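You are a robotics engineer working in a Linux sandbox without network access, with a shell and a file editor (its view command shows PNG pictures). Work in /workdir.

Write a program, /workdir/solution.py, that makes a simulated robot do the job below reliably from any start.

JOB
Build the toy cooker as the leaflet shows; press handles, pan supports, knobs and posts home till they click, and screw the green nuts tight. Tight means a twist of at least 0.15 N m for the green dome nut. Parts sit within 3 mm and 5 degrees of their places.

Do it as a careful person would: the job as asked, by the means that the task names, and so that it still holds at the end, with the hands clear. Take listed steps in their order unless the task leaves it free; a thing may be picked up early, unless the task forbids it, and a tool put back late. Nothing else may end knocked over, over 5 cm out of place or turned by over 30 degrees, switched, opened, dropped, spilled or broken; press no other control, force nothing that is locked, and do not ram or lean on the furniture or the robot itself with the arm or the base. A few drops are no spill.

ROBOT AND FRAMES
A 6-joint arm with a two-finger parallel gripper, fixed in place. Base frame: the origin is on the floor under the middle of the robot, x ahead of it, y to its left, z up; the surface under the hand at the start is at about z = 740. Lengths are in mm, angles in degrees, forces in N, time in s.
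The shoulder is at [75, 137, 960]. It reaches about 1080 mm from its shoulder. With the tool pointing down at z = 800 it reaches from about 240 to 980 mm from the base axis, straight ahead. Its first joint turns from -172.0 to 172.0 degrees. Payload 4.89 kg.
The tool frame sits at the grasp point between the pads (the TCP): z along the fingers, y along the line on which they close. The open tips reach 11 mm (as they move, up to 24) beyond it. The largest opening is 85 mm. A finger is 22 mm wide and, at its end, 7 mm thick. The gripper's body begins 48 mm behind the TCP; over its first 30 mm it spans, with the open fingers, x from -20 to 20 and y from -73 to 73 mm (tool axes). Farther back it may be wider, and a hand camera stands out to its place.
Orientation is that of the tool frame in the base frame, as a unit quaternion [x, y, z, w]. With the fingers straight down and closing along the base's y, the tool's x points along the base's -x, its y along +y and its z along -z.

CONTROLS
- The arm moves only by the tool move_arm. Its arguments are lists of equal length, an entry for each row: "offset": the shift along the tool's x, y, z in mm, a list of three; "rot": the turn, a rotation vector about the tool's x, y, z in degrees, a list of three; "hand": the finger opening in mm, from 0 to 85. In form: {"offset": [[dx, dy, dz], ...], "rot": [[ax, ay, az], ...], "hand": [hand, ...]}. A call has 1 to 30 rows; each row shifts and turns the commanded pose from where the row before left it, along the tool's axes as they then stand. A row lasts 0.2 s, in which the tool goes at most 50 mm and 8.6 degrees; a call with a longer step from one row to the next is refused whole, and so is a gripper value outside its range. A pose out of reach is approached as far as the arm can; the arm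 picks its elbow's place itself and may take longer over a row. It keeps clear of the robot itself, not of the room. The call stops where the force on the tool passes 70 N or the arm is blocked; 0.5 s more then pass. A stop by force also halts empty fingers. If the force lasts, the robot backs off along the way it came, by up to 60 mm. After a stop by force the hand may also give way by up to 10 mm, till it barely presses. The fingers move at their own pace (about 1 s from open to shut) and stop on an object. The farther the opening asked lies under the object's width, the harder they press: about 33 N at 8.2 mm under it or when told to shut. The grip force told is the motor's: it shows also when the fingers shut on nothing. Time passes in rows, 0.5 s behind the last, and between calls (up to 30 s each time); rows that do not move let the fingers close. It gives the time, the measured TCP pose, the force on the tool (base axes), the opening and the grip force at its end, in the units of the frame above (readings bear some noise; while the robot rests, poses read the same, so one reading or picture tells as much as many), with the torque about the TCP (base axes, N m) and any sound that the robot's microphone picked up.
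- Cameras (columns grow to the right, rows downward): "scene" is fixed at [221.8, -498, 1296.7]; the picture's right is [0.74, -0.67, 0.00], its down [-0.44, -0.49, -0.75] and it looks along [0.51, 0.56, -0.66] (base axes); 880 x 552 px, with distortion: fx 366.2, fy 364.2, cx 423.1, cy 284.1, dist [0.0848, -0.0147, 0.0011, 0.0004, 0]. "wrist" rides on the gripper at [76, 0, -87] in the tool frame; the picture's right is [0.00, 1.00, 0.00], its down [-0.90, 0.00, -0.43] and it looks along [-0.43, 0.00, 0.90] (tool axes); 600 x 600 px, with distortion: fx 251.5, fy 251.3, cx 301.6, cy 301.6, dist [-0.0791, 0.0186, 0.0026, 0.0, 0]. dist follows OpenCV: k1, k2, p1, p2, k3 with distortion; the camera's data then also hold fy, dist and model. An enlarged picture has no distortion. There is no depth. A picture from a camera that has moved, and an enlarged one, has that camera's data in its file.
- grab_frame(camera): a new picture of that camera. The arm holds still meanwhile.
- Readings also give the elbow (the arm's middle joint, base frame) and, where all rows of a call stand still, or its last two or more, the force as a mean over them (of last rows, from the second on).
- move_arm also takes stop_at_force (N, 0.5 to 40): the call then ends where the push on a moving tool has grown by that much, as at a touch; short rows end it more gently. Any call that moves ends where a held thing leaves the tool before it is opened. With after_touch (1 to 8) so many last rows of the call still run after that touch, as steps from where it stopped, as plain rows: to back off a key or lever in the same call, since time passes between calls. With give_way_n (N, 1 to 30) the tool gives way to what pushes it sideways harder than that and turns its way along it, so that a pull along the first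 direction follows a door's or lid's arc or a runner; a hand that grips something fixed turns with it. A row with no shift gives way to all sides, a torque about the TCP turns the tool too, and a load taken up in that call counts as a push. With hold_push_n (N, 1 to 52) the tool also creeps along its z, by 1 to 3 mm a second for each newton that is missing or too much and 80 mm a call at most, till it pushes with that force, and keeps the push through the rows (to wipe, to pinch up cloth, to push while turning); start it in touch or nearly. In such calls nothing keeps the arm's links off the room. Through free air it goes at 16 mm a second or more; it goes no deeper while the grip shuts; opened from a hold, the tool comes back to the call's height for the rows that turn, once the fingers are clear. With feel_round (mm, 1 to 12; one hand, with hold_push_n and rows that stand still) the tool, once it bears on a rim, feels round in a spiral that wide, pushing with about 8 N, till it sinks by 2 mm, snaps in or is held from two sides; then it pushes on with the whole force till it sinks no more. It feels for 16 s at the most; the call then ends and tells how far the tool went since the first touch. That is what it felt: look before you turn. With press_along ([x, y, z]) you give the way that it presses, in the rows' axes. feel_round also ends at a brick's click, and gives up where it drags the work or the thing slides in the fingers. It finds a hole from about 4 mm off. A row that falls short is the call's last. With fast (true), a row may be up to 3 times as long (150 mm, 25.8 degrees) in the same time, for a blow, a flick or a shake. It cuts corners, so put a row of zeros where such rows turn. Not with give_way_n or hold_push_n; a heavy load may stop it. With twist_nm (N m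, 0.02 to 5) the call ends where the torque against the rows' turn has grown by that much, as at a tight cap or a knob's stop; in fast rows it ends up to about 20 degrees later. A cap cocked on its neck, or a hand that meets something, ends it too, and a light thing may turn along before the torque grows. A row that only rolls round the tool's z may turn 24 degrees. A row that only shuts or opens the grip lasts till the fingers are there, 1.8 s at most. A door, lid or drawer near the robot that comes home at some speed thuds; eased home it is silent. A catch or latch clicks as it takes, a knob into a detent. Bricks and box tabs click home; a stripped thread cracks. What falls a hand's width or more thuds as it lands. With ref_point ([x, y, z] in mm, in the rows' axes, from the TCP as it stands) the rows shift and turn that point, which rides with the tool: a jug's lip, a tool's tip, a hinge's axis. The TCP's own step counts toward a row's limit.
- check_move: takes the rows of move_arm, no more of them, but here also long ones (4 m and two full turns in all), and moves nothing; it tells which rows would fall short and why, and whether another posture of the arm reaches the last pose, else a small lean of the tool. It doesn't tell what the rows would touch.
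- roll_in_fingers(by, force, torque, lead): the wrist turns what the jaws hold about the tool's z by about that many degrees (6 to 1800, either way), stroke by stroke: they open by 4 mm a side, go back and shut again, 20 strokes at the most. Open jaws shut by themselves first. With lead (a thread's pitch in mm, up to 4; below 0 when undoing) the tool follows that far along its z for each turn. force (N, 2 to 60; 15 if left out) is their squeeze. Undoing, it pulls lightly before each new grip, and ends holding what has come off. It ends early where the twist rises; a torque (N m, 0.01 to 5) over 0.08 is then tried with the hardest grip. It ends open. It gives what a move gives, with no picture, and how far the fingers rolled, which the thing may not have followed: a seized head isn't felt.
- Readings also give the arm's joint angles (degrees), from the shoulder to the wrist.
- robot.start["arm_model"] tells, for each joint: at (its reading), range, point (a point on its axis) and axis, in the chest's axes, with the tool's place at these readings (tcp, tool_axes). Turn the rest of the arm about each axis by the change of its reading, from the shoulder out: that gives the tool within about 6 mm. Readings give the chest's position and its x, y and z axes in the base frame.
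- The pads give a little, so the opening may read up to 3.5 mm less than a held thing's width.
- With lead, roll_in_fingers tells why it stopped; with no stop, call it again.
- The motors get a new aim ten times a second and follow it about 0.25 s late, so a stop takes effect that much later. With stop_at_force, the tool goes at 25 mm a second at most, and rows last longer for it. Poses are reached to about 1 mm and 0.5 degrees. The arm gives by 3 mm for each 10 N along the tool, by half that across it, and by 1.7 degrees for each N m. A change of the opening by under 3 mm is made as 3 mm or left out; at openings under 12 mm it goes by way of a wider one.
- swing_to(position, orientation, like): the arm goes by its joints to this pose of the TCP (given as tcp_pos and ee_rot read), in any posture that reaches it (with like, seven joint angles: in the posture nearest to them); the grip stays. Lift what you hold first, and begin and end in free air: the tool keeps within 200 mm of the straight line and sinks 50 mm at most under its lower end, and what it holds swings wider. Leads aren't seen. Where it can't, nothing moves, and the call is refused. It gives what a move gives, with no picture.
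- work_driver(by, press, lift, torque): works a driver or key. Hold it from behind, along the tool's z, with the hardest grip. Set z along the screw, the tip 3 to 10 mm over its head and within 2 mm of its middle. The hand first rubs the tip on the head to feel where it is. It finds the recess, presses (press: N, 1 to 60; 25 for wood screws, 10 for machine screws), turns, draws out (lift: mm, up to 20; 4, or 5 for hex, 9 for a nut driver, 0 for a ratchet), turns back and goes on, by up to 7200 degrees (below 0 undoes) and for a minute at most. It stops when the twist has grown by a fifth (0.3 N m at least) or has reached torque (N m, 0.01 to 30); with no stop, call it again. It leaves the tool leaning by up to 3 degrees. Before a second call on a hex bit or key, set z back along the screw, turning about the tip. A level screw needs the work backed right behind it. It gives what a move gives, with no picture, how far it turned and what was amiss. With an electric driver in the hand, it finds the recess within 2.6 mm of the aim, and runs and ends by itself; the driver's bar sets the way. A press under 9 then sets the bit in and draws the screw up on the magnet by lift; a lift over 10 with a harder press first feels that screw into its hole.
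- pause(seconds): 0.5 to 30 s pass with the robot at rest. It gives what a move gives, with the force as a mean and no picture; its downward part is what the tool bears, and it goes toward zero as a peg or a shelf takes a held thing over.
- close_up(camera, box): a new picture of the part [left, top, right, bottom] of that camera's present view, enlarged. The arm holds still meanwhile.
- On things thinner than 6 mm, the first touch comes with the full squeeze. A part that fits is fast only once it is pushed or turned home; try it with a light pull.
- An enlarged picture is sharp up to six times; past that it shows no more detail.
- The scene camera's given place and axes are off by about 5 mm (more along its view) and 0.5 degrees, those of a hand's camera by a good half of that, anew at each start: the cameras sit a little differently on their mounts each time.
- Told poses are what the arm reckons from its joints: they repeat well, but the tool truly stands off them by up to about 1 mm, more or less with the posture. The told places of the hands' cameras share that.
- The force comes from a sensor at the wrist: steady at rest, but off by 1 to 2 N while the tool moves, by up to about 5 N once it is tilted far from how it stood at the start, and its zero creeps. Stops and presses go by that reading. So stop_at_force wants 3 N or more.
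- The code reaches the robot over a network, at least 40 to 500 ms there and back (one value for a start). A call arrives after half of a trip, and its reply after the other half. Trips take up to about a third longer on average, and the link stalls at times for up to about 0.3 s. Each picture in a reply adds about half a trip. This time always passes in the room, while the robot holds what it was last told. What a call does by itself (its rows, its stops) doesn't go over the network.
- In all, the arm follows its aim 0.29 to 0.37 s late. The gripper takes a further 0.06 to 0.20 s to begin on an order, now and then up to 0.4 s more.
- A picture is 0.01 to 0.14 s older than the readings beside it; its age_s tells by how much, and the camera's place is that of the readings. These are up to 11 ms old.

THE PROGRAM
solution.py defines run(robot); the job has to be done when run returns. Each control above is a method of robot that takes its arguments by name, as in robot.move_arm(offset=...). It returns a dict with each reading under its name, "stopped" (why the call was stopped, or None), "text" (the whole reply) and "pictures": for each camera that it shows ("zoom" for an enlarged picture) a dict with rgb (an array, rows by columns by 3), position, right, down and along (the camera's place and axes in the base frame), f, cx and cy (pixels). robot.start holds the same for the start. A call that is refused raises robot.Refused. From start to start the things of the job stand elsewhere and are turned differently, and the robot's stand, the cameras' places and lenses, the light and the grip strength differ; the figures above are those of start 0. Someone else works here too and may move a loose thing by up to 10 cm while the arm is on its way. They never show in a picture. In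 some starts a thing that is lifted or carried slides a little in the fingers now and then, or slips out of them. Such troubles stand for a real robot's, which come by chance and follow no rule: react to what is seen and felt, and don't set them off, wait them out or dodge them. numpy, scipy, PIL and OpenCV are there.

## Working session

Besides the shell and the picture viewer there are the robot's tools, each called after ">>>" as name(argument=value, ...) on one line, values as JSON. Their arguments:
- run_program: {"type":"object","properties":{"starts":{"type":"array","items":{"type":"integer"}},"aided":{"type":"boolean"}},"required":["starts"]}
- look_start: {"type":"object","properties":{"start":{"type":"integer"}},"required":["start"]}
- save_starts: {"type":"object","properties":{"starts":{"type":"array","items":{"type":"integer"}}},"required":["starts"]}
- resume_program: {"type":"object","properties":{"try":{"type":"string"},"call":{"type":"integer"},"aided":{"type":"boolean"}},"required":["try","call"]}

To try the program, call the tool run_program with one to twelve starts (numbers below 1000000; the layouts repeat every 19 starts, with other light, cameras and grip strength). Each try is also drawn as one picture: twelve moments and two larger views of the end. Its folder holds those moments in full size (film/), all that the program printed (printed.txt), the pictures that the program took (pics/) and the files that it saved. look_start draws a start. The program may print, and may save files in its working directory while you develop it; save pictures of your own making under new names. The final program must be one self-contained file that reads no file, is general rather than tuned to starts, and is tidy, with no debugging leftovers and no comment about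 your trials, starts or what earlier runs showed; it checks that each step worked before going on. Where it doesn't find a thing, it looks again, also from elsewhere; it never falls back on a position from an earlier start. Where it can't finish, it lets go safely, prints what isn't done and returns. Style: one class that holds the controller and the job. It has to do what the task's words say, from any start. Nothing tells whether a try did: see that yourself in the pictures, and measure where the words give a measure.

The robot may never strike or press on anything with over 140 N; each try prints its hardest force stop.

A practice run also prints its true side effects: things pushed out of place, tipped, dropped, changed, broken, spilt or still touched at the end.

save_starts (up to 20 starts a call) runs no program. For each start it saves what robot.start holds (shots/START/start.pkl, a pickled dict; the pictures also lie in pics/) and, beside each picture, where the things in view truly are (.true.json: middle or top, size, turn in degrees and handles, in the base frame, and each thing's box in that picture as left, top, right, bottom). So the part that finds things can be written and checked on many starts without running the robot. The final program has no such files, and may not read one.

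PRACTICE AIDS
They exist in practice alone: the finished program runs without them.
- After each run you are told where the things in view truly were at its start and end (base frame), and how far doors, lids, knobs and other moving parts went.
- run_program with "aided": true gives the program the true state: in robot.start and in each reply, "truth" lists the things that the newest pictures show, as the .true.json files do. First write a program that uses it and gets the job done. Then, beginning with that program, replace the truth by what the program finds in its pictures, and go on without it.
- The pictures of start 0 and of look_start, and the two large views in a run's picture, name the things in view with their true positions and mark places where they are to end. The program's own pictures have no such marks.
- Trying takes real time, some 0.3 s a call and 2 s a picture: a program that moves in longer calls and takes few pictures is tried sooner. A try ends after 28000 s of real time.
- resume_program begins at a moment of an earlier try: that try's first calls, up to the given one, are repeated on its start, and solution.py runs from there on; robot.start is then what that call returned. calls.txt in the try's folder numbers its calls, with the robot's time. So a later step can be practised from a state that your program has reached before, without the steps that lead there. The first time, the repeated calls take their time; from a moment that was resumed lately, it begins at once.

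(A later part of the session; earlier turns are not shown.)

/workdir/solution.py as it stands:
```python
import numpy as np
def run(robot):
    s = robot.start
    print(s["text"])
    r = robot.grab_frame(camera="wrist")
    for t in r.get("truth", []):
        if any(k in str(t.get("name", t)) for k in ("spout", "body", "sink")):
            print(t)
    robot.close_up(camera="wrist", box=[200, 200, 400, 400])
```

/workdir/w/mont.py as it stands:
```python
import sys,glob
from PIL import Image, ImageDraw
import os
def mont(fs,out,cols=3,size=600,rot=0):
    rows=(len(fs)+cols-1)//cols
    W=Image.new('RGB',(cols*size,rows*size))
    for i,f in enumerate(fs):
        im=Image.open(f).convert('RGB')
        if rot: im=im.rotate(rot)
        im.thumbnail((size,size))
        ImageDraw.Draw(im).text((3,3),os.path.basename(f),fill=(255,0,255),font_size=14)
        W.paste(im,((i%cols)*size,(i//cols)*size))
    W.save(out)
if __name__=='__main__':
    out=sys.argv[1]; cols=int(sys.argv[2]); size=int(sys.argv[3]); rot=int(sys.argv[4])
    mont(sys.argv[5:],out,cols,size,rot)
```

>>> resume_program(try="056_start167", call=87, aided=true)

```text
start 167: the program ran to its end; ended at 201 s after 2 calls; force stops 0; side effects: tc tap is still touched; picture: runs/060_start167/film.png
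truly, at the start (base frame, mm): toy cooker body middle [609.0, -150.0, 779.0], turned -107.0 degrees; toy sink middle [729.0, 180.0, 756.0], turned -52.0 degrees; toy spout middle [540.0, -578.0, 748.0], turned -154.0 degrees; toy hob ring middle [601.0, 249.0, 745.0], turned 8.0 degrees; toy hob ring middle [798.0, -36.0, 745.0], turned 170.0 degrees; tiled back panel middle [670.0, -401.0, 788.0], turned -1.0 degrees; blue top rail middle [619.0, 85.0, 745.0], turned 2.0 degrees; red tap handle middle [494.0, -385.0, 749.0], turned 113.0 degrees; blue tap handle middle [821.0, 235.0, 749.0], turned 102.0 degrees; toy pan support middle [848.0, -672.0, 746.0], turned 9.0 degrees; toy cooker knob middle [936.0, 156.0, 749.0], turned 5.0 degrees; grooved post middle [669.0, -451.0, 807.0], turned -91.0 degrees; green dome nut middle [713.0, -645.0, 752.0], turned -104.0 degrees; toy pan support middle [885.0, -529.0, 746.0], turned 1.0 degrees; toy cooker knob middle [815.0, 166.0, 749.0], turned 110.0 degrees; grooved post middle [579.0, -449.0, 807.0], turned -91.0 degrees
truly, at the end (base frame, mm): toy cooker body middle [609.0, -150.0, 779.0], turned -107.0 degrees; toy sink middle [601.0, -59.0, 798.0], turned -107.0 degrees; toy spout middle [642.0, -72.0, 823.0], turned -107.0 degrees; toy hob ring middle [601.0, 249.0, 745.0], turned 8.0 degrees; toy hob ring middle [798.0, -36.0, 745.0], turned 170.0 degrees; tiled back panel middle [670.0, -401.0, 788.0], turned -1.0 degrees; blue top rail middle [619.0, 85.0, 745.0], turned 2.0 degrees; red tap handle middle [494.0, -385.0, 749.0], turned 113.0 degrees; blue tap handle middle [821.0, 235.0, 749.0], turned 102.0 degrees; toy pan support middle [848.0, -672.0, 746.0], turned 9.0 degrees; toy cooker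 knob middle [936.0, 156.0, 749.0], turned 5.0 degrees; grooved post middle [669.0, -451.0, 807.0], turned -91.0 degrees; toy pan support middle [885.0, -529.0, 746.0], turned 1.0 degrees; toy cooker knob middle [815.0, 166.0, 749.0], turned 110.0 degrees; leaflet middle [1003.0, -229.0, 873.0], turned -90.0 degrees; parts block middle [669.0, -426.0, 750.0], turned -91.0 degrees
time: 200.4
tcp_pos: [664.1, -60.4, 829.5]
ee_rot: [0.762, 0.495, -0.347, 0.232]
wrist_force: [-0.5, -2.6, 2.0]
mean force: [-0.77, -2.68, 2.23]
wrist_torque: [0.43, -0.1, -0.05]
grip_width: 18.7
gripper_force: 36.2
joint angles: [-2.2, 41.3, 0.0, 88.9, 107.5, 135.1, 121.4]
elbow: [341.0, -4.0, 1278.9]
joints allow a turn about the tool's z of: [50.0, -290.0]
chest position: [0.1, -0.1, 960.0]
chest axes: [[1.0, 0.0, 0.0], [0.0, 1.0, 0.0], [0.0, 0.0, 1.0]]
{'name': 'toy cooker body', 'centre': [609.0, -150.0, 779.0], 'size': [300.0, 190.0, 78.0], 'yaw': -107.0, 'tilt': 0, 'foot_top_z': [740.0, 818.0]}
{'name': 'toy sink', 'centre': [601.0, -59.0, 798.0], 'size': [85.0, 58.0, 32.0], 'yaw': -107.0, 'tilt': 0, 'foot_top_z': [782.0, 814.0]}
{'name': 'toy spout', 'centre': [642.0, -72.0, 823.0], 'size': [22.0, 53.0, 75.0], 'yaw': -107.0, 'tilt': 2, 'foot_top_z': [784.0, 861.0]}
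```

>>> resume_program(try="056_start167", call=88, aided=true)

```text
start 167: the program ran to its end; ended at 202 s after 2 calls; force stops 0; side effects: tc tap on the floor; picture: runs/061_start167/film.png
truly, at the start (base frame, mm): toy cooker body middle [609.0, -150.0, 779.0], turned -107.0 degrees; toy sink middle [729.0, 180.0, 756.0], turned -52.0 degrees; toy spout middle [540.0, -578.0, 748.0], turned -154.0 degrees; toy hob ring middle [601.0, 249.0, 745.0], turned 8.0 degrees; toy hob ring middle [798.0, -36.0, 745.0], turned 170.0 degrees; tiled back panel middle [670.0, -401.0, 788.0], turned -1.0 degrees; blue top rail middle [619.0, 85.0, 745.0], turned 2.0 degrees; red tap handle middle [494.0, -385.0, 749.0], turned 113.0 degrees; blue tap handle middle [821.0, 235.0, 749.0], turned 102.0 degrees; toy pan support middle [848.0, -672.0, 746.0], turned 9.0 degrees; toy cooker knob middle [936.0, 156.0, 749.0], turned 5.0 degrees; grooved post middle [669.0, -451.0, 807.0], turned -91.0 degrees; green dome nut middle [713.0, -645.0, 752.0], turned -104.0 degrees; toy pan support middle [885.0, -529.0, 746.0], turned 1.0 degrees; toy cooker knob middle [815.0, 166.0, 749.0], turned 110.0 degrees; grooved post middle [579.0, -449.0, 807.0], turned -91.0 degrees
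truly, at the end (base frame, mm): toy cooker body middle [607.0, -151.0, 779.0], turned -106.0 degrees; toy sink middle [597.0, -59.0, 798.0], turned -106.0 degrees; toy spout middle [118.0, -507.0, 21.0], turned -87.0 degrees; toy hob ring middle [601.0, 249.0, 745.0], turned 8.0 degrees; toy hob ring middle [798.0, -36.0, 745.0], turned 170.0 degrees; tiled back panel middle [670.0, -401.0, 788.0], turned -1.0 degrees; blue top rail middle [619.0, 85.0, 745.0], turned 2.0 degrees; red tap handle middle [494.0, -385.0, 749.0], turned 113.0 degrees; blue tap handle middle [821.0, 235.0, 749.0], turned 102.0 degrees; toy pan support middle [848.0, -672.0, 746.0], turned 9.0 degrees; toy cooker knob middle [936.0, 156.0, 749.0], turned 5.0 degrees; grooved post middle [669.0, -451.0, 807.0], turned -91.0 degrees; toy pan support middle [885.0, -529.0, 746.0], turned 1.0 degrees; toy cooker knob middle [815.0, 166.0, 749.0], turned 110.0 degrees; leaflet middle [1003.0, -229.0, 873.0], turned -90.0 degrees; parts block middle [669.0, -426.0, 750.0], turned -91.0 degrees
time: 202.1
tcp_pos: [664.0, -60.4, 829.5]
ee_rot: [0.762, 0.495, -0.347, 0.232]
wrist_force: [-0.9, -2.6, 1.8]
mean force: [-0.68, -2.38, 1.91]
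wrist_torque: [0.39, -0.12, -0.01]
grip_width: 32.3
gripper_force: 0.0
joint angles: [-2.2, 41.3, 0.0, 88.9, 107.5, 135.1, 121.4]
elbow: [341.0, -4.0, 1278.9]
joints allow a turn about the tool's z of: [50.0, -290.0]
chest position: [0.1, -0.1, 960.0]
chest axes: [[1.0, 0.0, 0.0], [0.0, 1.0, 0.0], [0.0, 0.0, 1.0]]
heard: thud, thud
{'name': 'toy cooker body', 'centre': [607.0, -151.0, 779.0], 'size': [300.0, 190.0, 78.0], 'yaw': -106.0, 'tilt': 0, 'foot_top_z': [740.0, 818.0]}
{'name': 'toy sink', 'centre': [597.0, -59.0, 798.0], 'size': [85.0, 58.0, 32.0], 'yaw': -106.0, 'tilt': 0, 'foot_top_z': [782.0, 814.0]}
{'name': 'toy spout', 'centre': [85.0, -570.0, 49.0], 'size': [22.0, 53.0, 75.0], 'yaw': -153.0, 'tilt': 94, 'foot_top_z': [26.0, 72.0]}
```

```bash
cd /workdir
cat > w/x_rel.py <<'E'
import numpy as np
from scipy.spatial.transform import Rotation as Rot
class X:
    def __init__(s, robot):
        s.r = robot; s.now = robot.start; s.hand = 8.8
    def R(s): return Rot.from_quat(s.now["ee_rot"]).as_matrix()
    def go(s, shift=(0, 0, 0), n=1, still=3, hand=None, turn=(0, 0, 0), **o):
        if hand is not None: s.hand = hand
        d = (s.R().T @ np.array(shift, float) / n).tolist(); a = (s.R().T @ np.array(turn, float) / n).tolist()
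        k = n if np.any(shift) or np.any(turn) else 0
        s.now = s.r.move_arm(offset=[d] * k + [[0, 0, 0]] * still, rot=[a] * k + [[0, 0, 0]] * still, hand=[s.hand] * (k + still), **o)
        return s.now
    def push(s, f, still=5):
        s.go(still=still, hold_push_n=f, press_along=(-s.R()[2]).round(4).tolist())
    def show(s, tag):
        ts = [t for t in s.r.grab_frame(camera="wrist")["truth"] if t["name"] == "toy spout"]
        heard = [l for l in s.now["text"].splitlines() if "heard" in l or "stopped" in l]
        print(tag, s.now["tcp_pos"], s.now["wrist_force"], s.now["wrist_torque"], s.now["grip_width"], s.now["gripper_force"], ts and (ts[0]["centre"], ts[0]["yaw"], ts[0]["tilt"]), heard)
E
grep -n "def set_fingers" -A12 w/final_056.py; grep -n '"spout":' -A3 w/final_056.py | head -30; grep -n "def grip(" -A22 w/final_056.py; grep -n "def spout_grips\|spout" w/final_056.py | head -40
cat w/x_rel.py > solution.py; cat >> solution.py <<'E'
def run(robot):
    x = X(robot)
    robot.pause(seconds=1.3)
    x.show("before")
    x.go(still=3, hand=31.8); x.show("open")
E
```

```text
685:    def set_fingers(self, opening):
686-        """Sets the opening and waits till the fingers have come to rest."""
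687-        self.opening = float(np.clip(opening, 0, 85))
688-        self.send([], still=3)
689-        for _ in range(4):
690-            before = self.now["grip_width"]
691-            if abs(before - self.opening) < 1.5:
692-                break
693-            self.send([], still=1)
694-            if abs(self.now["grip_width"] - before) < 0.3:
695-                break
696-
697-    # --------------------------------------------------------------------------------- pictures
291:    "spout": kind(spout_shape(), "steel", 360,
292-                  [lying(pose(z=10.9, pitch=-3, roll=5.5 * side) @ pose(roll=90 * (side - 1))
293-                         @ pose(pitch=-90), SPOUT_GRIPS) for side in (1, -1)], entry=15),
294-    "knob": kind(solids("yellow", lathe([(15, 0), (15, 15.5), (12.7, 18)])) + bore(4.3, 0, -1),
172:def grip(width, floor, yaw, lean=0.0, at=0.0, ahead=0.0, cost=0.0, skew=0.0, turn=0.0, tilt=0.0):
173-    """A way to hold a thing that lies on a level face. The tool leans about the line on which the
174-    fingers close, with the pads' lowest corner at the height floor, at a place along the thing's
175-    x and so far ahead of it. If the fingers come askew (approach), they swing the thing into line
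176-    (pose) as they close. turn is how far the thing is turned over before it is laid down. A thing
177-    that is round about its x also lets the tool tilt about that."""
178-    side = np.sign(lean)
179-    T = (pose(z=width / 2, roll=tilt)
180-         @ pose(ahead + side * 11 * (1 - abs(lean) / 45), 0, floor - width / 2, pitch=180 + lean)
181-         @ pose(11 * side, 0, -finger_tip(width - 2)))
182-    span = (width + 22 * abs(np.sin(np.radians(skew)))) / np.cos(np.radians(skew))
183-    return SimpleNamespace(pose=pose(at, yaw=yaw) @ T, approach=pose(at, yaw=yaw + skew) @ T,
184-                           width=width, ajar=min(max(span + 14, 24), 85), lean=lean, skew=skew,
185-                           turn=turn * side, cost=cost)
186-
187-
188-LEANS = (0, -12, 12, -21, 21, -28, 28, -34, 34, -42, 42)
189-ANY_YAW = range(0, 360, 15)
190-
191-
192-def grips(width, floor, yaws=(0, 180), leans=LEANS, at=0.0, ahead=0.0, cost=0.0, skews=(0,), tilts=(0,)):
193-    """All grips of these sorts; the more a grip leans, the more it costs."""
194-    return [grip(width, floor, yaw, lean, at, ahead, cost + abs(lean) / 2 + abs(skew) / 3, skew, tilt=tilt)
124:def spout_shape():
291:    "spout": kind(spout_shape(), "steel", 360,
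316:STEPS = (("sink", pose(-85, -35, -18)), ("spout", pose(-85, 25)),
325:LOOSE = ("rail", "ring", "sink", "support", "spout", "knob", "red handle", "blue handle", "nut")
326:UNFASTENED = ("sink", "spout")
1127:            rests = KINDS[name].rests[:2 if name == "spout" else 1]
1600:        across, up, roll, pitch, yaw = ((0.7, 3, 3, 3, 3) if held.name == "spout"
1797:        entry, tall, inside = KINDS[name].entry, name in ("spout", "post"), 7 if name == "nut" else 4.5
```

>>> resume_program(try="056_start167", call=87, aided=true)

```text
start 167: the program ran to its end; ended at 204 s after 4 calls; force stops 0; side effects: tc tap is still touched; picture: runs/062_start167/film.png
truly, at the start (base frame, mm): toy cooker body middle [609.0, -150.0, 779.0], turned -107.0 degrees; toy sink middle [729.0, 180.0, 756.0], turned -52.0 degrees; toy spout middle [540.0, -578.0, 748.0], turned -154.0 degrees; toy hob ring middle [601.0, 249.0, 745.0], turned 8.0 degrees; toy hob ring middle [798.0, -36.0, 745.0], turned 170.0 degrees; tiled back panel middle [670.0, -401.0, 788.0], turned -1.0 degrees; blue top rail middle [619.0, 85.0, 745.0], turned 2.0 degrees; red tap handle middle [494.0, -385.0, 749.0], turned 113.0 degrees; blue tap handle middle [821.0, 235.0, 749.0], turned 102.0 degrees; toy pan support middle [848.0, -672.0, 746.0], turned 9.0 degrees; toy cooker knob middle [936.0, 156.0, 749.0], turned 5.0 degrees; grooved post middle [669.0, -451.0, 807.0], turned -91.0 degrees; green dome nut middle [713.0, -645.0, 752.0], turned -104.0 degrees; toy pan support middle [885.0, -529.0, 746.0], turned 1.0 degrees; toy cooker knob middle [815.0, 166.0, 749.0], turned 110.0 degrees; grooved post middle [579.0, -449.0, 807.0], turned -91.0 degrees
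truly, at the end (base frame, mm): toy cooker body middle [609.0, -150.0, 779.0], turned -107.0 degrees; toy sink middle [601.0, -59.0, 798.0], turned -107.0 degrees; toy spout middle [632.0, -84.0, 804.0], turned -77.0 degrees; toy hob ring middle [601.0, 249.0, 745.0], turned 8.0 degrees; toy hob ring middle [798.0, -36.0, 745.0], turned 170.0 degrees; tiled back panel middle [670.0, -401.0, 788.0], turned -1.0 degrees; blue top rail middle [619.0, 85.0, 745.0], turned 2.0 degrees; red tap handle middle [494.0, -385.0, 749.0], turned 113.0 degrees; blue tap handle middle [821.0, 235.0, 749.0], turned 102.0 degrees; toy pan support middle [848.0, -672.0, 746.0], turned 9.0 degrees; toy cooker knob middle [936.0, 156.0, 749.0], turned 5.0 degrees; grooved post middle [669.0, -451.0, 807.0], turned -91.0 degrees; toy pan support middle [885.0, -529.0, 746.0], turned 1.0 degrees; toy cooker knob middle [815.0, 166.0, 749.0], turned 110.0 degrees; leaflet middle [1003.0, -229.0, 873.0], turned -90.0 degrees; parts block middle [669.0, -426.0, 750.0], turned -91.0 degrees
before [664.1, -60.4, 829.5] [-0.5, -2.6, 2.0] [0.43, -0.1, -0.05] 18.7 36.2 ([642.0, -72.0, 823.0], -107.0, 2) []
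open [664.1, -60.4, 829.5] [-0.5, -2.4, 2.1] [0.4, -0.09, -0.06] 31.7 0.1 ([632.0, -84.0, 804.0], -77.0, 76) []
```

```bash
cd /workdir; cat w/x_rel.py > solution.py; cat >> solution.py <<'E'
def run(robot):
    x = X(robot)
    for k in range(4):
        x.go((0, 0, -0.7), still=3); x.show("down")
    robot.close_up(camera="wrist", box=[250, 220, 350, 320])
    x.go(still=3, hand=31.8); x.show("open")
    robot.close_up(camera="wrist", box=[250, 220, 350, 320])
E
```

```text
(no output)
```

>>> resume_program(try="056_start167", call=87, aided=true)

```text
start 167: the program ran to its end; ended at 209 s after 12 calls; force stops 0; side effects: none; picture: runs/063_start167/film.png
truly, at the start (base frame, mm): toy cooker body middle [609.0, -150.0, 779.0], turned -107.0 degrees; toy sink middle [729.0, 180.0, 756.0], turned -52.0 degrees; toy spout middle [540.0, -578.0, 748.0], turned -154.0 degrees; toy hob ring middle [601.0, 249.0, 745.0], turned 8.0 degrees; toy hob ring middle [798.0, -36.0, 745.0], turned 170.0 degrees; tiled back panel middle [670.0, -401.0, 788.0], turned -1.0 degrees; blue top rail middle [619.0, 85.0, 745.0], turned 2.0 degrees; red tap handle middle [494.0, -385.0, 749.0], turned 113.0 degrees; blue tap handle middle [821.0, 235.0, 749.0], turned 102.0 degrees; toy pan support middle [848.0, -672.0, 746.0], turned 9.0 degrees; toy cooker knob middle [936.0, 156.0, 749.0], turned 5.0 degrees; grooved post middle [669.0, -451.0, 807.0], turned -91.0 degrees; green dome nut middle [713.0, -645.0, 752.0], turned -104.0 degrees; toy pan support middle [885.0, -529.0, 746.0], turned 1.0 degrees; toy cooker knob middle [815.0, 166.0, 749.0], turned 110.0 degrees; grooved post middle [579.0, -449.0, 807.0], turned -91.0 degrees
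truly, at the end (base frame, mm): toy cooker body middle [609.0, -149.0, 779.0], turned -107.0 degrees; toy sink middle [601.0, -57.0, 798.0], turned -107.0 degrees; toy spout middle [597.0, -72.0, 816.0], turned 35.0 degrees; toy hob ring middle [601.0, 249.0, 745.0], turned 8.0 degrees; toy hob ring middle [798.0, -36.0, 745.0], turned 170.0 degrees; tiled back panel middle [670.0, -401.0, 788.0], turned -1.0 degrees; blue top rail middle [619.0, 85.0, 745.0], turned 2.0 degrees; red tap handle middle [494.0, -385.0, 749.0], turned 113.0 degrees; blue tap handle middle [821.0, 235.0, 749.0], turned 102.0 degrees; toy pan support middle [848.0, -672.0, 746.0], turned 9.0 degrees; toy cooker knob middle [936.0, 156.0, 749.0], turned 5.0 degrees; grooved post middle [669.0, -451.0, 807.0], turned -91.0 degrees; toy pan support middle [885.0, -529.0, 746.0], turned 1.0 degrees; toy cooker knob middle [815.0, 166.0, 749.0], turned 110.0 degrees; leaflet middle [1003.0, -229.0, 873.0], turned -90.0 degrees; parts block middle [669.0, -426.0, 750.0], turned -91.0 degrees
down [664.3, -60.2, 828.6] [-0.5, -3.3, 2.8] [0.55, -0.12, -0.08] 18.7 35.9 ([642.0, -72.0, 822.0], -107.0, 2) []
down [664.3, -60.2, 828.6] [-1.5, -3.4, 5.3] [0.48, -0.08, -0.07] 18.7 35.9 ([643.0, -72.0, 822.0], -107.0, 2) []
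down [664.4, -60.2, 828.6] [-0.9, -3.2, 5.2] [0.46, -0.05, -0.11] 18.7 36.2 ([643.0, -72.0, 822.0], -107.0, 2) []
down [664.5, -60.1, 828.5] [-2.2, -3.5, 7.5] [0.42, -0.03, -0.1] 18.7 36.3 ([643.0, -72.0, 822.0], -107.0, 2) []
open [664.7, -60.1, 828.5] [-0.5, -3.3, 2.9] [0.57, -0.13, -0.09] 31.7 0.0 ([597.0, -72.0, 816.0], 35.0, 136) []
```

```bash
cd /workdir; ls runs/063_start167/pics runs/060_start167/pics runs/059_start167/pics| grep png | tr '\n' ' '; python3 w/mont.py w/a.png 3 500 0 runs/057_start167/pics/*zoom.png runs/059_start167/pics/*zoom.png runs/060_start167/pics/*zoom.png runs/063_start167/pics/*zoom.png; sed -n 118,136p w/final_056.py; grep -n "SPOUT_GRIPS =" -A8 w/final_056.py
```

```text
111_wrist.png 112_zoom.png 115_wrist.png 116_zoom.png 117_wrist.png 119_wrist.png 121_wrist.png 123_wrist.png 124_zoom.png 126_wrist.png 127_zoom.png def through(radius, height, x=0.0):
    """Both mouths of a hole through which the ground shows."""
    return (solids("any", lathe([(radius, height)], x), mark=1)
            + solids("any", lathe([(radius, 0)], x), mark=-1))


def spout_shape():
    quarter = np.linspace(0, np.pi / 2, 4)
    path = np.array([(0, 0, 29)]
                    + [(0, -13 * (1 - np.cos(a)), 40 + 13 * np.sin(a)) for a in quarter]
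                    + [(0, -26.3 - 8 * np.sin(a), 45 + 8 * np.cos(a)) for a in quarter])
    return (solids("wood", slab(11.5, 11.5, -15, 0))
            + solids("steel", lathe([(10.3, 0), (10.8, 0.5), (10.8, 3), (9.3, 8)]),
                     lathe([(9.3, 1), (9.3, 29), (8.3, 30)]),
                     lathe([(4.9, 36.7), (4.9, 45)], y=-34.3), *tube(path, 5.2)))


PEGS = solids("wood", *[lathe([(4, 0), (4, 8.6), (2.7, 10)], x, y, 16)
                        for x, y in ((-128, 25), (-42, 25), (33, -62), (108, -62))],
259:SPOUT_GRIPS = (tipping(18.6, -5) + grips(18.6, 2, at=-16, cost=8, skews=(0, -15, 15))
260-               + grips(20, 2, at=-6, cost=9, skews=(-28, 28, -42, 42))
261-               + grips(20, 5.5, at=-10, cost=11, skews=(-12, 12, -24, 24, -36, 36), tilts=(-12, 12)))
262-SUPPORT_GRIPS = (grips(30, 3, range(45, 360, 90), (0,)) + grips(57.6, 2.5, range(0, 360, 90), cost=6)
263-                 + grips(21.4, 7, range(45, 360, 90), (-34, 34, -40, 40), cost=12))
264-ARM_GRIPS = [g for yaw in range(0, 360, 90) for ahead in (-27, 27)
265-             for g in grips(5.6, 3, (yaw,), ahead=ahead, cost=10)]
266-RAIL_GRIPS = (grips(34, 2, ahead=-20)
267-              + [g for x in (-115, -70, 70, 115) for g in grips(34, 2, at=x, cost=abs(x) / 10)])
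```

View /workdir/w/a.png

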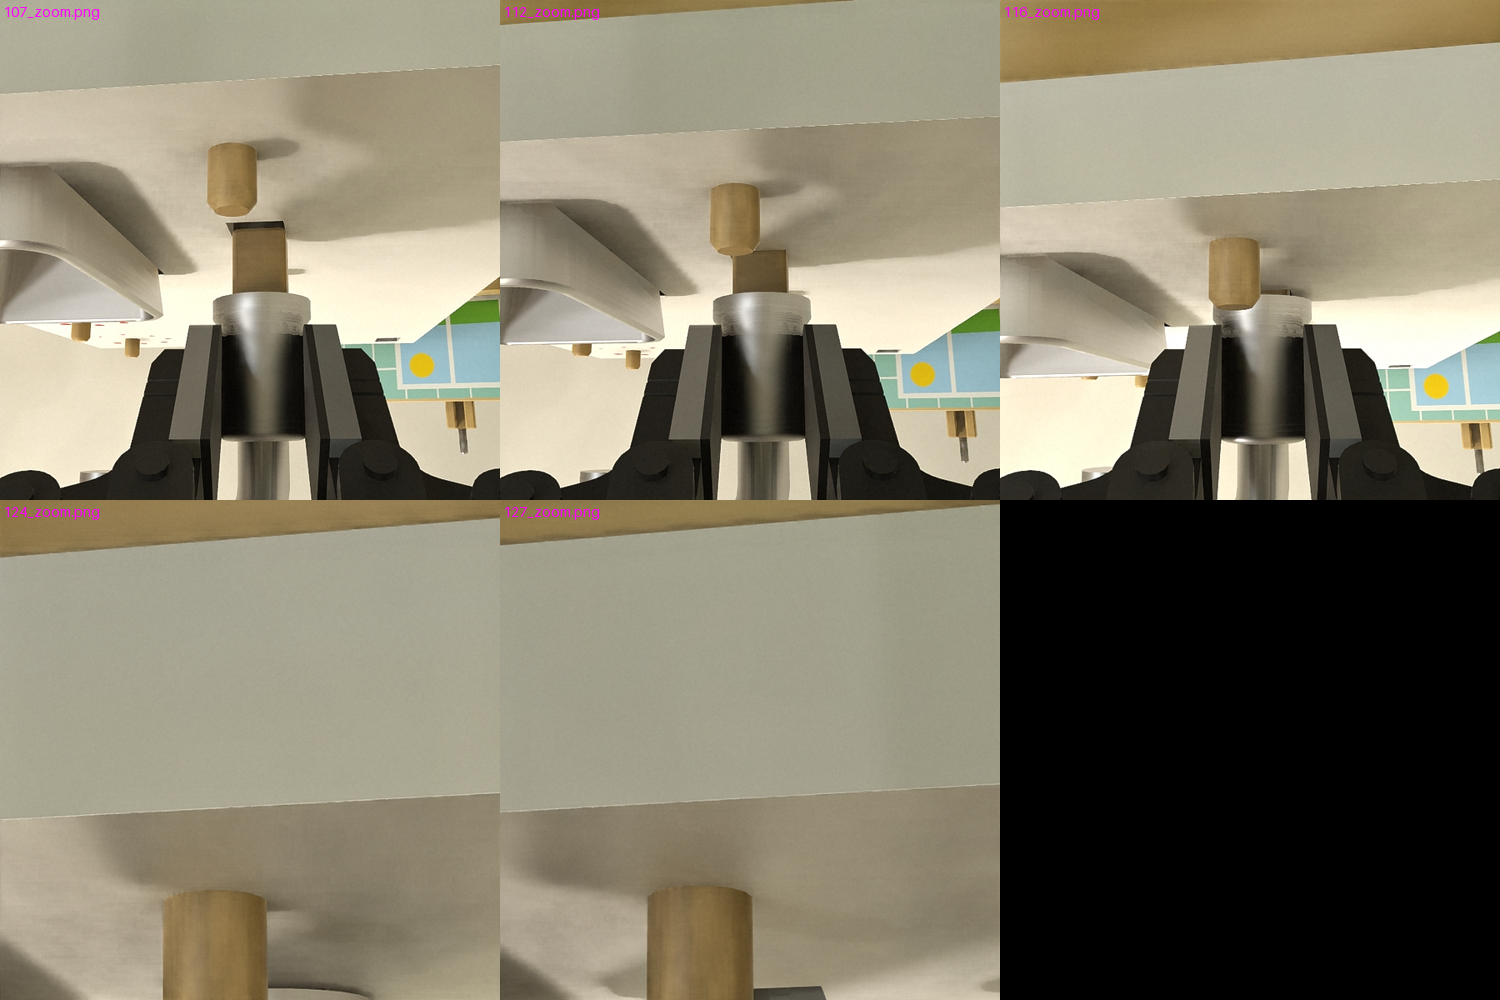

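```bash
cd /workdir; cat w/x_rel.py > solution.py; cat >> solution.py <<'E'
def run(robot):
    x = X(robot)
    x.go((0, 0, -13), n=5, still=3, stop_at_force=5); x.show("down")
    for k in range(8):
        x.go(still=3, hand=31.8); x.show("open")
        x.go(still=4, hand=8.8)
E
sed -n 60,100p runs/056_start168/calls.txt | awk '{printf "%s:%s:%s ", $1,$2,substr($4,1,1)}'; echo; ls runs/056_start168/pics | grep png | sed -n 14,34p | tr '\n' ' '
```

```text
60:142.4:c 61:144.9:m 62:147.8:m 63:149.9:m 64:152.1:m 65:153.6:m 66:155.2:m 67:155.3:c 68:157.4:m 69:160.8:m 70:163.0:m 71:164.2:m 72:167.3:m 73:174.7:m 74:176.9:m 75:179.0:m 76:179.2:c 77:180.4:g 78:182.8:m 79:184.3:m 80:185.7:m 81:187.7:m 82:189.4:m 83:191.2:m 84:193.6:m 85:193.8:c 86:195.5:m 87:197.3:m 88:201.9:m 89:202.1:g 90:205.6:m 91:205.7:g 92:209.2:m 93:209.3:g 94:212.0:m 95:212.2:g 96:215.7:m 97:215.8:g 98:219.3:m 99:219.4:g 100:229.6:m 
033_wrist.png 038_zoom.png 049_zoom.png 050_wrist.png 064_zoom.png 069_zoom.png 079_zoom.png 087_zoom.png 099_zoom.png 100_wrist.png 109_zoom.png 114_wrist.png 116_wrist.png 118_wrist.png 120_wrist.png 123_wrist.png 125_wrist.png 129_zoom.png 132_zoom.png 136_zoom.png 139_zoom.png 
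```

>>> resume_program(try="056_start167", call=85, aided=true)

```text
start 167: the program ran to its end; ended at 223 s after 26 calls; force stops 0; side effects: tc tap is still touched; picture: runs/064_start167/film.png
truly, at the start (base frame, mm): toy cooker body middle [609.0, -150.0, 779.0], turned -107.0 degrees; toy sink middle [729.0, 180.0, 756.0], turned -52.0 degrees; toy spout middle [540.0, -578.0, 748.0], turned -154.0 degrees; toy hob ring middle [601.0, 249.0, 745.0], turned 8.0 degrees; toy hob ring middle [798.0, -36.0, 745.0], turned 170.0 degrees; tiled back panel middle [670.0, -401.0, 788.0], turned -1.0 degrees; blue top rail middle [619.0, 85.0, 745.0], turned 2.0 degrees; red tap handle middle [494.0, -385.0, 749.0], turned 113.0 degrees; blue tap handle middle [821.0, 235.0, 749.0], turned 102.0 degrees; toy pan support middle [848.0, -672.0, 746.0], turned 9.0 degrees; toy cooker knob middle [936.0, 156.0, 749.0], turned 5.0 degrees; grooved post middle [669.0, -451.0, 807.0], turned -91.0 degrees; green dome nut middle [713.0, -645.0, 752.0], turned -104.0 degrees; toy pan support middle [885.0, -529.0, 746.0], turned 1.0 degrees; toy cooker knob middle [815.0, 166.0, 749.0], turned 110.0 degrees; grooved post middle [579.0, -449.0, 807.0], turned -91.0 degrees
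truly, at the end (base frame, mm): toy cooker body middle [609.0, -150.0, 779.0], turned -107.0 degrees; toy sink middle [601.0, -59.0, 798.0], turned -107.0 degrees; toy spout middle [644.0, -72.0, 822.0], turned -108.0 degrees; toy hob ring middle [601.0, 249.0, 745.0], turned 8.0 degrees; toy hob ring middle [798.0, -36.0, 745.0], turned 170.0 degrees; tiled back panel middle [670.0, -401.0, 788.0], turned -1.0 degrees; blue top rail middle [619.0, 85.0, 745.0], turned 2.0 degrees; red tap handle middle [494.0, -385.0, 749.0], turned 113.0 degrees; blue tap handle middle [821.0, 235.0, 749.0], turned 102.0 degrees; toy pan support middle [848.0, -672.0, 746.0], turned 9.0 degrees; toy cooker knob middle [936.0, 156.0, 749.0], turned 5.0 degrees; grooved post middle [669.0, -451.0, 807.0], turned -91.0 degrees; toy pan support middle [885.0, -529.0, 746.0], turned 1.0 degrees; toy cooker knob middle [815.0, 166.0, 749.0], turned 110.0 degrees; leaflet middle [1003.0, -229.0, 873.0], turned -90.0 degrees; parts block middle [669.0, -426.0, 750.0], turned -91.0 degrees
down [665.2, -59.3, 828.5] [-0.4, -2.7, 3.5] [0.54, -0.15, -0.03] 18.7 36.1 ([644.0, -71.0, 822.0], -107.0, 1) ["stopped in row 6: the force on the tool changed by as much as was asked; the commanded pose now lies on the row's line, as far along as the tool got"]
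open [665.2, -59.3, 828.5] [-0.9, -3.2, 2.4] [0.51, -0.16, -0.01] 31.7 0.0 ([643.0, -72.0, 822.0], -107.0, 0) []
open [665.2, -59.3, 828.5] [-1.0, -2.9, 2.5] [0.5, -0.16, 0.01] 31.7 0.1 ([644.0, -72.0, 822.0], -107.0, 0) []
open [665.2, -59.3, 828.5] [-0.8, -2.7, 2.6] [0.49, -0.15, 0.0] 31.7 0.0 ([644.0, -72.0, 822.0], -107.0, 0) []
open [665.2, -59.3, 828.5] [-0.6, -2.9, 2.6] [0.51, -0.12, -0.03] 31.7 0.1 ([644.0, -72.0, 822.0], -107.0, 0) []
open [665.2, -59.3, 828.5] [-0.9, -2.6, 2.5] [0.47, -0.15, 0.01] 31.7 0.0 ([644.0, -72.0, 822.0], -107.0, 0) []
open [665.2, -59.3, 828.5] [-0.9, -2.9, 2.3] [0.47, -0.14, 0.0] 31.7 0.1 ([644.0, -72.0, 822.0], -108.0, 0) []
open [665.2, -59.3, 828.5] [-0.3, -2.7, 2.7] [0.51, -0.1, -0.05] 31.7 0.1 ([644.0, -72.0, 822.0], -108.0, 0) []
open [665.2, -59.3, 828.5] [-0.9, -2.7, 2.6] [0.5, -0.16, 0.01] 31.7 0.0 ([644.0, -72.0, 822.0], -108.0, 0) []
```

```bash
cd /workdir; python3 w/mont.py w/a.png 4 400 0 runs/056_start168/pics/{099_zoom,100_wrist,109_zoom,129_zoom}.png; cat w/x_rel.py > solution.py; cat >> solution.py <<'E'
def run(robot):
    x = X(robot); x.show("now"); print(x.now["ee_rot"])
    robot.close_up(camera="wrist", box=[200, 200, 400, 400])
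    if x.now["grip_width"] < 25:
        x.go(still=3, hand=31.8); x.show("open")
        robot.close_up(camera="wrist", box=[200, 200, 400, 400])
E
```

```text
(no output)
```

View /workdir/w/a.png

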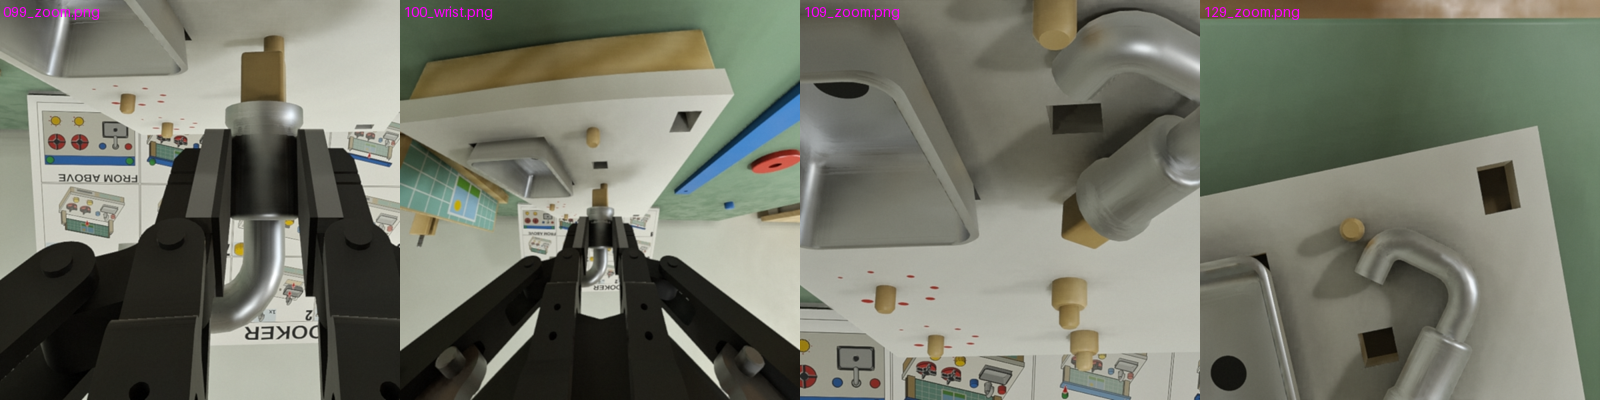

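>>> resume_program(try="056_start168", call=82, aided=true)

```text
start 168: the program ran to its end; ended at 192 s after 5 calls; force stops 0; side effects: none; picture: runs/065_start168/film.png
truly, at the start (base frame, mm): toy cooker body middle [753.0, 16.0, 779.0], turned 12.0 degrees; toy sink middle [887.0, 337.0, 756.0], turned -113.0 degrees; toy spout middle [1058.0, -238.0, 748.0], turned -117.0 degrees; toy hob ring middle [621.0, 446.0, 745.0], turned -161.0 degrees; toy hob ring middle [716.0, 294.0, 745.0], turned 6.0 degrees; tiled back panel middle [813.0, -184.0, 788.0], turned -5.0 degrees; blue top rail middle [712.0, 209.0, 745.0], turned -173.0 degrees; red tap handle middle [887.0, -335.0, 749.0], turned 37.0 degrees; blue tap handle middle [940.0, 427.0, 749.0], turned 37.0 degrees; toy pan support middle [815.0, -352.0, 746.0], turned 93.0 degrees; toy cooker knob middle [571.0, 348.0, 749.0], turned -80.0 degrees; grooved post middle [809.0, -234.0, 807.0], turned -95.0 degrees; green dome nut middle [847.0, -541.0, 752.0], turned -119.0 degrees; toy pan support middle [689.0, -362.0, 746.0], turned 176.0 degrees; toy cooker knob middle [625.0, 324.0, 749.0], turned 129.0 degrees; grooved post middle [720.0, -227.0, 807.0], turned -95.0 degrees
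truly, at the end (base frame, mm): toy cooker body middle [753.0, 16.0, 779.0], turned 12.0 degrees; toy sink middle [677.0, -36.0, 798.0], turned -168.0 degrees; toy spout middle [668.0, 8.0, 822.0], turned 13.0 degrees; toy hob ring middle [621.0, 446.0, 745.0], turned -161.0 degrees; toy hob ring middle [716.0, 294.0, 745.0], turned 6.0 degrees; tiled back panel middle [813.0, -184.0, 788.0], turned -5.0 degrees; blue top rail middle [712.0, 209.0, 745.0], turned -173.0 degrees; red tap handle middle [887.0, -335.0, 749.0], turned 37.0 degrees; blue tap handle middle [940.0, 427.0, 749.0], turned 37.0 degrees; toy pan support middle [815.0, -352.0, 746.0], turned 93.0 degrees; grooved post middle [809.0, -234.0, 807.0], turned -95.0 degrees; green dome nut middle [847.0, -541.0, 752.0], turned -119.0 degrees; toy pan support middle [689.0, -362.0, 746.0], turned 176.0 degrees; grooved post middle [720.0, -227.0, 807.0], turned -95.0 degrees; green dome nut middle [606.0, -142.0, 752.0], turned 158.0 degrees; parts block middle [811.0, -209.0, 750.0], turned -95.0 degrees
now [646.6, 21.9, 833.6] [0.4, -0.1, -0.1] [0.06, 0.11, 0.03] 18.9 22.0 ([668.0, 8.0, 826.0], 12.0, 0) []
[-0.047, 0.907, 0.019, 0.419]
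open [646.6, 21.9, 833.7] [0.3, -0.3, 0.0] [0.03, 0.08, 0.01] 31.7 0.1 ([668.0, 8.0, 822.0], 13.0, 0) []
```

```bash
cd /workdir; cat w/x_rel.py > solution.py; cat >> solution.py <<'E'
def run(robot):
    x = X(robot)
    for h in (15.5, 18.6, 21.7, 25, 31.8):
        x.go(still=3, hand=h); x.show(h)
E
```

```text
(no output)
```

>>> resume_program(try="056_start167", call=87, aided=true)

```text
start 167: the program ran to its end; ended at 208 s after 10 calls; force stops 0; side effects: none; picture: runs/066_start167/film.png
truly, at the start (base frame, mm): toy cooker body middle [609.0, -150.0, 779.0], turned -107.0 degrees; toy sink middle [729.0, 180.0, 756.0], turned -52.0 degrees; toy spout middle [540.0, -578.0, 748.0], turned -154.0 degrees; toy hob ring middle [601.0, 249.0, 745.0], turned 8.0 degrees; toy hob ring middle [798.0, -36.0, 745.0], turned 170.0 degrees; tiled back panel middle [670.0, -401.0, 788.0], turned -1.0 degrees; blue top rail middle [619.0, 85.0, 745.0], turned 2.0 degrees; red tap handle middle [494.0, -385.0, 749.0], turned 113.0 degrees; blue tap handle middle [821.0, 235.0, 749.0], turned 102.0 degrees; toy pan support middle [848.0, -672.0, 746.0], turned 9.0 degrees; toy cooker knob middle [936.0, 156.0, 749.0], turned 5.0 degrees; grooved post middle [669.0, -451.0, 807.0], turned -91.0 degrees; green dome nut middle [713.0, -645.0, 752.0], turned -104.0 degrees; toy pan support middle [885.0, -529.0, 746.0], turned 1.0 degrees; toy cooker knob middle [815.0, 166.0, 749.0], turned 110.0 degrees; grooved post middle [579.0, -449.0, 807.0], turned -91.0 degrees
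truly, at the end (base frame, mm): toy cooker body middle [609.0, -150.0, 779.0], turned -107.0 degrees; toy sink middle [601.0, -59.0, 798.0], turned -107.0 degrees; toy spout middle [643.0, -71.0, 822.0], turned -107.0 degrees; toy hob ring middle [601.0, 249.0, 745.0], turned 8.0 degrees; toy hob ring middle [798.0, -36.0, 745.0], turned 170.0 degrees; tiled back panel middle [670.0, -401.0, 788.0], turned -1.0 degrees; blue top rail middle [619.0, 85.0, 745.0], turned 2.0 degrees; red tap handle middle [494.0, -385.0, 749.0], turned 113.0 degrees; blue tap handle middle [821.0, 235.0, 749.0], turned 102.0 degrees; toy pan support middle [848.0, -672.0, 746.0], turned 9.0 degrees; toy cooker knob middle [936.0, 156.0, 749.0], turned 5.0 degrees; grooved post middle [669.0, -451.0, 807.0], turned -91.0 degrees; toy pan support middle [885.0, -529.0, 746.0], turned 1.0 degrees; toy cooker knob middle [815.0, 166.0, 749.0], turned 110.0 degrees; leaflet middle [1003.0, -229.0, 873.0], turned -90.0 degrees; parts block middle [669.0, -426.0, 750.0], turned -91.0 degrees
15.5 [664.1, -60.4, 829.5] [-0.4, -2.4, 1.7] [0.38, -0.06, -0.06] 18.7 20.7 ([642.0, -72.0, 823.0], -107.0, 2) []
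18.6 [664.1, -60.4, 829.5] [-0.7, -2.7, 2.1] [0.44, -0.11, -0.04] 18.7 0.1 ([643.0, -71.0, 822.0], -107.0, 0) []
21.7 [664.1, -60.4, 829.5] [-0.3, -2.5, 2.0] [0.41, -0.07, -0.08] 21.6 0.0 ([643.0, -71.0, 822.0], -107.0, 0) []
25 [664.1, -60.4, 829.5] [-0.4, -2.6, 1.8] [0.41, -0.08, -0.06] 24.9 0.0 ([643.0, -71.0, 822.0], -107.0, 0) []
31.8 [664.1, -60.4, 829.5] [-0.6, -2.7, 2.3] [0.46, -0.11, -0.05] 31.7 0.1 ([643.0, -71.0, 822.0], -107.0, 0) []
```

```bash
cd /workdir; cat w/build.sh; grep -ln "class Counted" src/* w/*.py; grep -n "def pose" -A8 src/*.py | head -14; grep -n "def move" -A14 src/30_arm.py; grep -n "def send" -A42 src/30_arm.py; head -12 src/dev_rel.py
```

```text
#!/bin/bash
cd /workdir; cat src/[1-8]0_*.py src/dev_tail.py "$@" > solution.py; python3 -m py_compile solution.py && wc -l solution.py
src/dev_tail.py
src/10_head.py:24:def pose(x=0.0, y=0.0, z=0.0, yaw=0.0, pitch=0.0, roll=0.0):
src/10_head.py-25-    T = np.eye(4)
src/10_head.py-26-    T[:3, :3] = Rotation.from_euler("ZYX", [yaw, pitch, roll], degrees=True).as_matrix()
src/10_head.py-27-    T[:3, 3] = x, y, z
src/10_head.py-28-    return T
src/10_head.py-29-
src/10_head.py-30-
src/10_head.py-31-def twist(v):
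src/10_head.py-32-    """The pose for a shift and a rotation vector."""
222:    def move(self, T, step=40.0, **options):
223-        return self.send(self.line(self.aim, T, step), **options)
224-
225-    def arc(self, A, B, step):
226-        """The path on which the joints turn evenly."""
227-        qa, qb = self.joints_for(A, slack=12), self.joints_for(B, slack=12)
228-        if qa is None or qb is None:
229-            raise Setback("a pose is out of reach")
230-        for n in itertools.count(len(self.line(A, B, step))):
231-            path = [self.frames_at(qa + (qb - qa) * (i + 1) / n)[2] for i in range(n)]
232-            gaps = np.array([apart(a, b) for a, b in zip([A] + path, path)])
233-            if gaps[:, 0].max() <= step + 4 and gaps[:, 1].max() <= 8:
234-                return path
235-
236-    def raised(self, T, z, pull=0.0):
195:    def send(self, path, still=2, **options):
196-        """Goes through the poses of a path, a row each. With options that feel for something, it
197-        tells whether that stopped it."""
198-        path = list(path) or [self.aim]
199-        path += path[-1:] * still
200-        for first in range(0, len(path), 30):
201-            batch = path[first:first + 30]
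202-            rows = np.array([untwist(inverse(a) @ b) for a, b in zip([self.aim] + batch, batch)])
203-            rows = np.round(rows, 5) + 0.0
204-            self.call("move_arm", offset=rows[:, :3].tolist(), rot=rows[:, 3:].tolist(),
205-                      hand=[float(self.opening)] * len(rows), **options)
206-            self.aim = batch[-1]
207-            if self.now["stopped"] or "hold_push_n" in options:
208-                self.aim = self.tool()
209-            if self.now["stopped"] and not options:
210-                raise Setback("the arm was stopped")
211-            if self.now["stopped"] or options and "leant on" in self.now["text"]:
212-                return True
213-        return False
214-
215-    @staticmethod
216-    def line(A, B, step=40.0):
217-        """The straight path from A to B, in steps that a row allows."""
218-        v = untwist(inverse(A) @ B)
219-        n = int(max(np.linalg.norm(v[:3]) / step, np.linalg.norm(v[3:]) / 7.5)) + 1
220-        return [A @ twist(v * (i + 1) / n) for i in range(n)]
221-
222-    def move(self, T, step=40.0, **options):
223-        return self.send(self.line(self.aim, T, step), **options)
224-
225-    def arc(self, A, B, step):
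226-        """The path on which the joints turn evenly."""
227-        qa, qb = self.joints_for(A, slack=12), self.joints_for(B, slack=12)
228-        if qa is None or qb is None:
229-            raise Setback("a pose is out of reach")
230-        for n in itertools.count(len(self.line(A, B, step))):
231-            path = [self.frames_at(qa + (qb - qa) * (i + 1) / n)[2] for i in range(n)]
232-            gaps = np.array([apart(a, b) for a, b in zip([A] + path, path)])
233-            if gaps[:, 0].max() <= step + 4 and gaps[:, 1].max() <= 8:
234-                return path
235-
236-    def raised(self, T, z, pull=0.0):
237-        """T at the height z, drawn toward the shoulder by pull or as the reach demands."""

def run(robot):
    b = CookerBuilder(Counted(robot)); out = []; rng = np.random.default_rng(int(abs(robot.start["tcp_pos"][0]) * 10))
    b.persist(*STEPS[0]); seat = STEPS[1][1]
    def truth():
        ts = [t for t in robot.grab_frame(camera="wrist")["truth"] if t["name"] == "toy spout"]
        return ts and (np.array(ts[0]["centre"]), ts[0]["yaw"], ts[0]["tilt"])
    try:
        b.fetch("spout", seat); T = b.hover(seat); free = b.now["wrist_force"]
        above = b.over(T, 19); b.lower(above); b.trim(above); first = truth()
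        pickle.dump((first, T, b.tool(), b.held.pose, b.held.hold.lean, [t for t in robot.grab_frame(camera="wrist")["truth"] if "body" in t["name"]]), open("first.pkl", "wb"))
        if not b.enter_small(T): raise Setback("not in")
```

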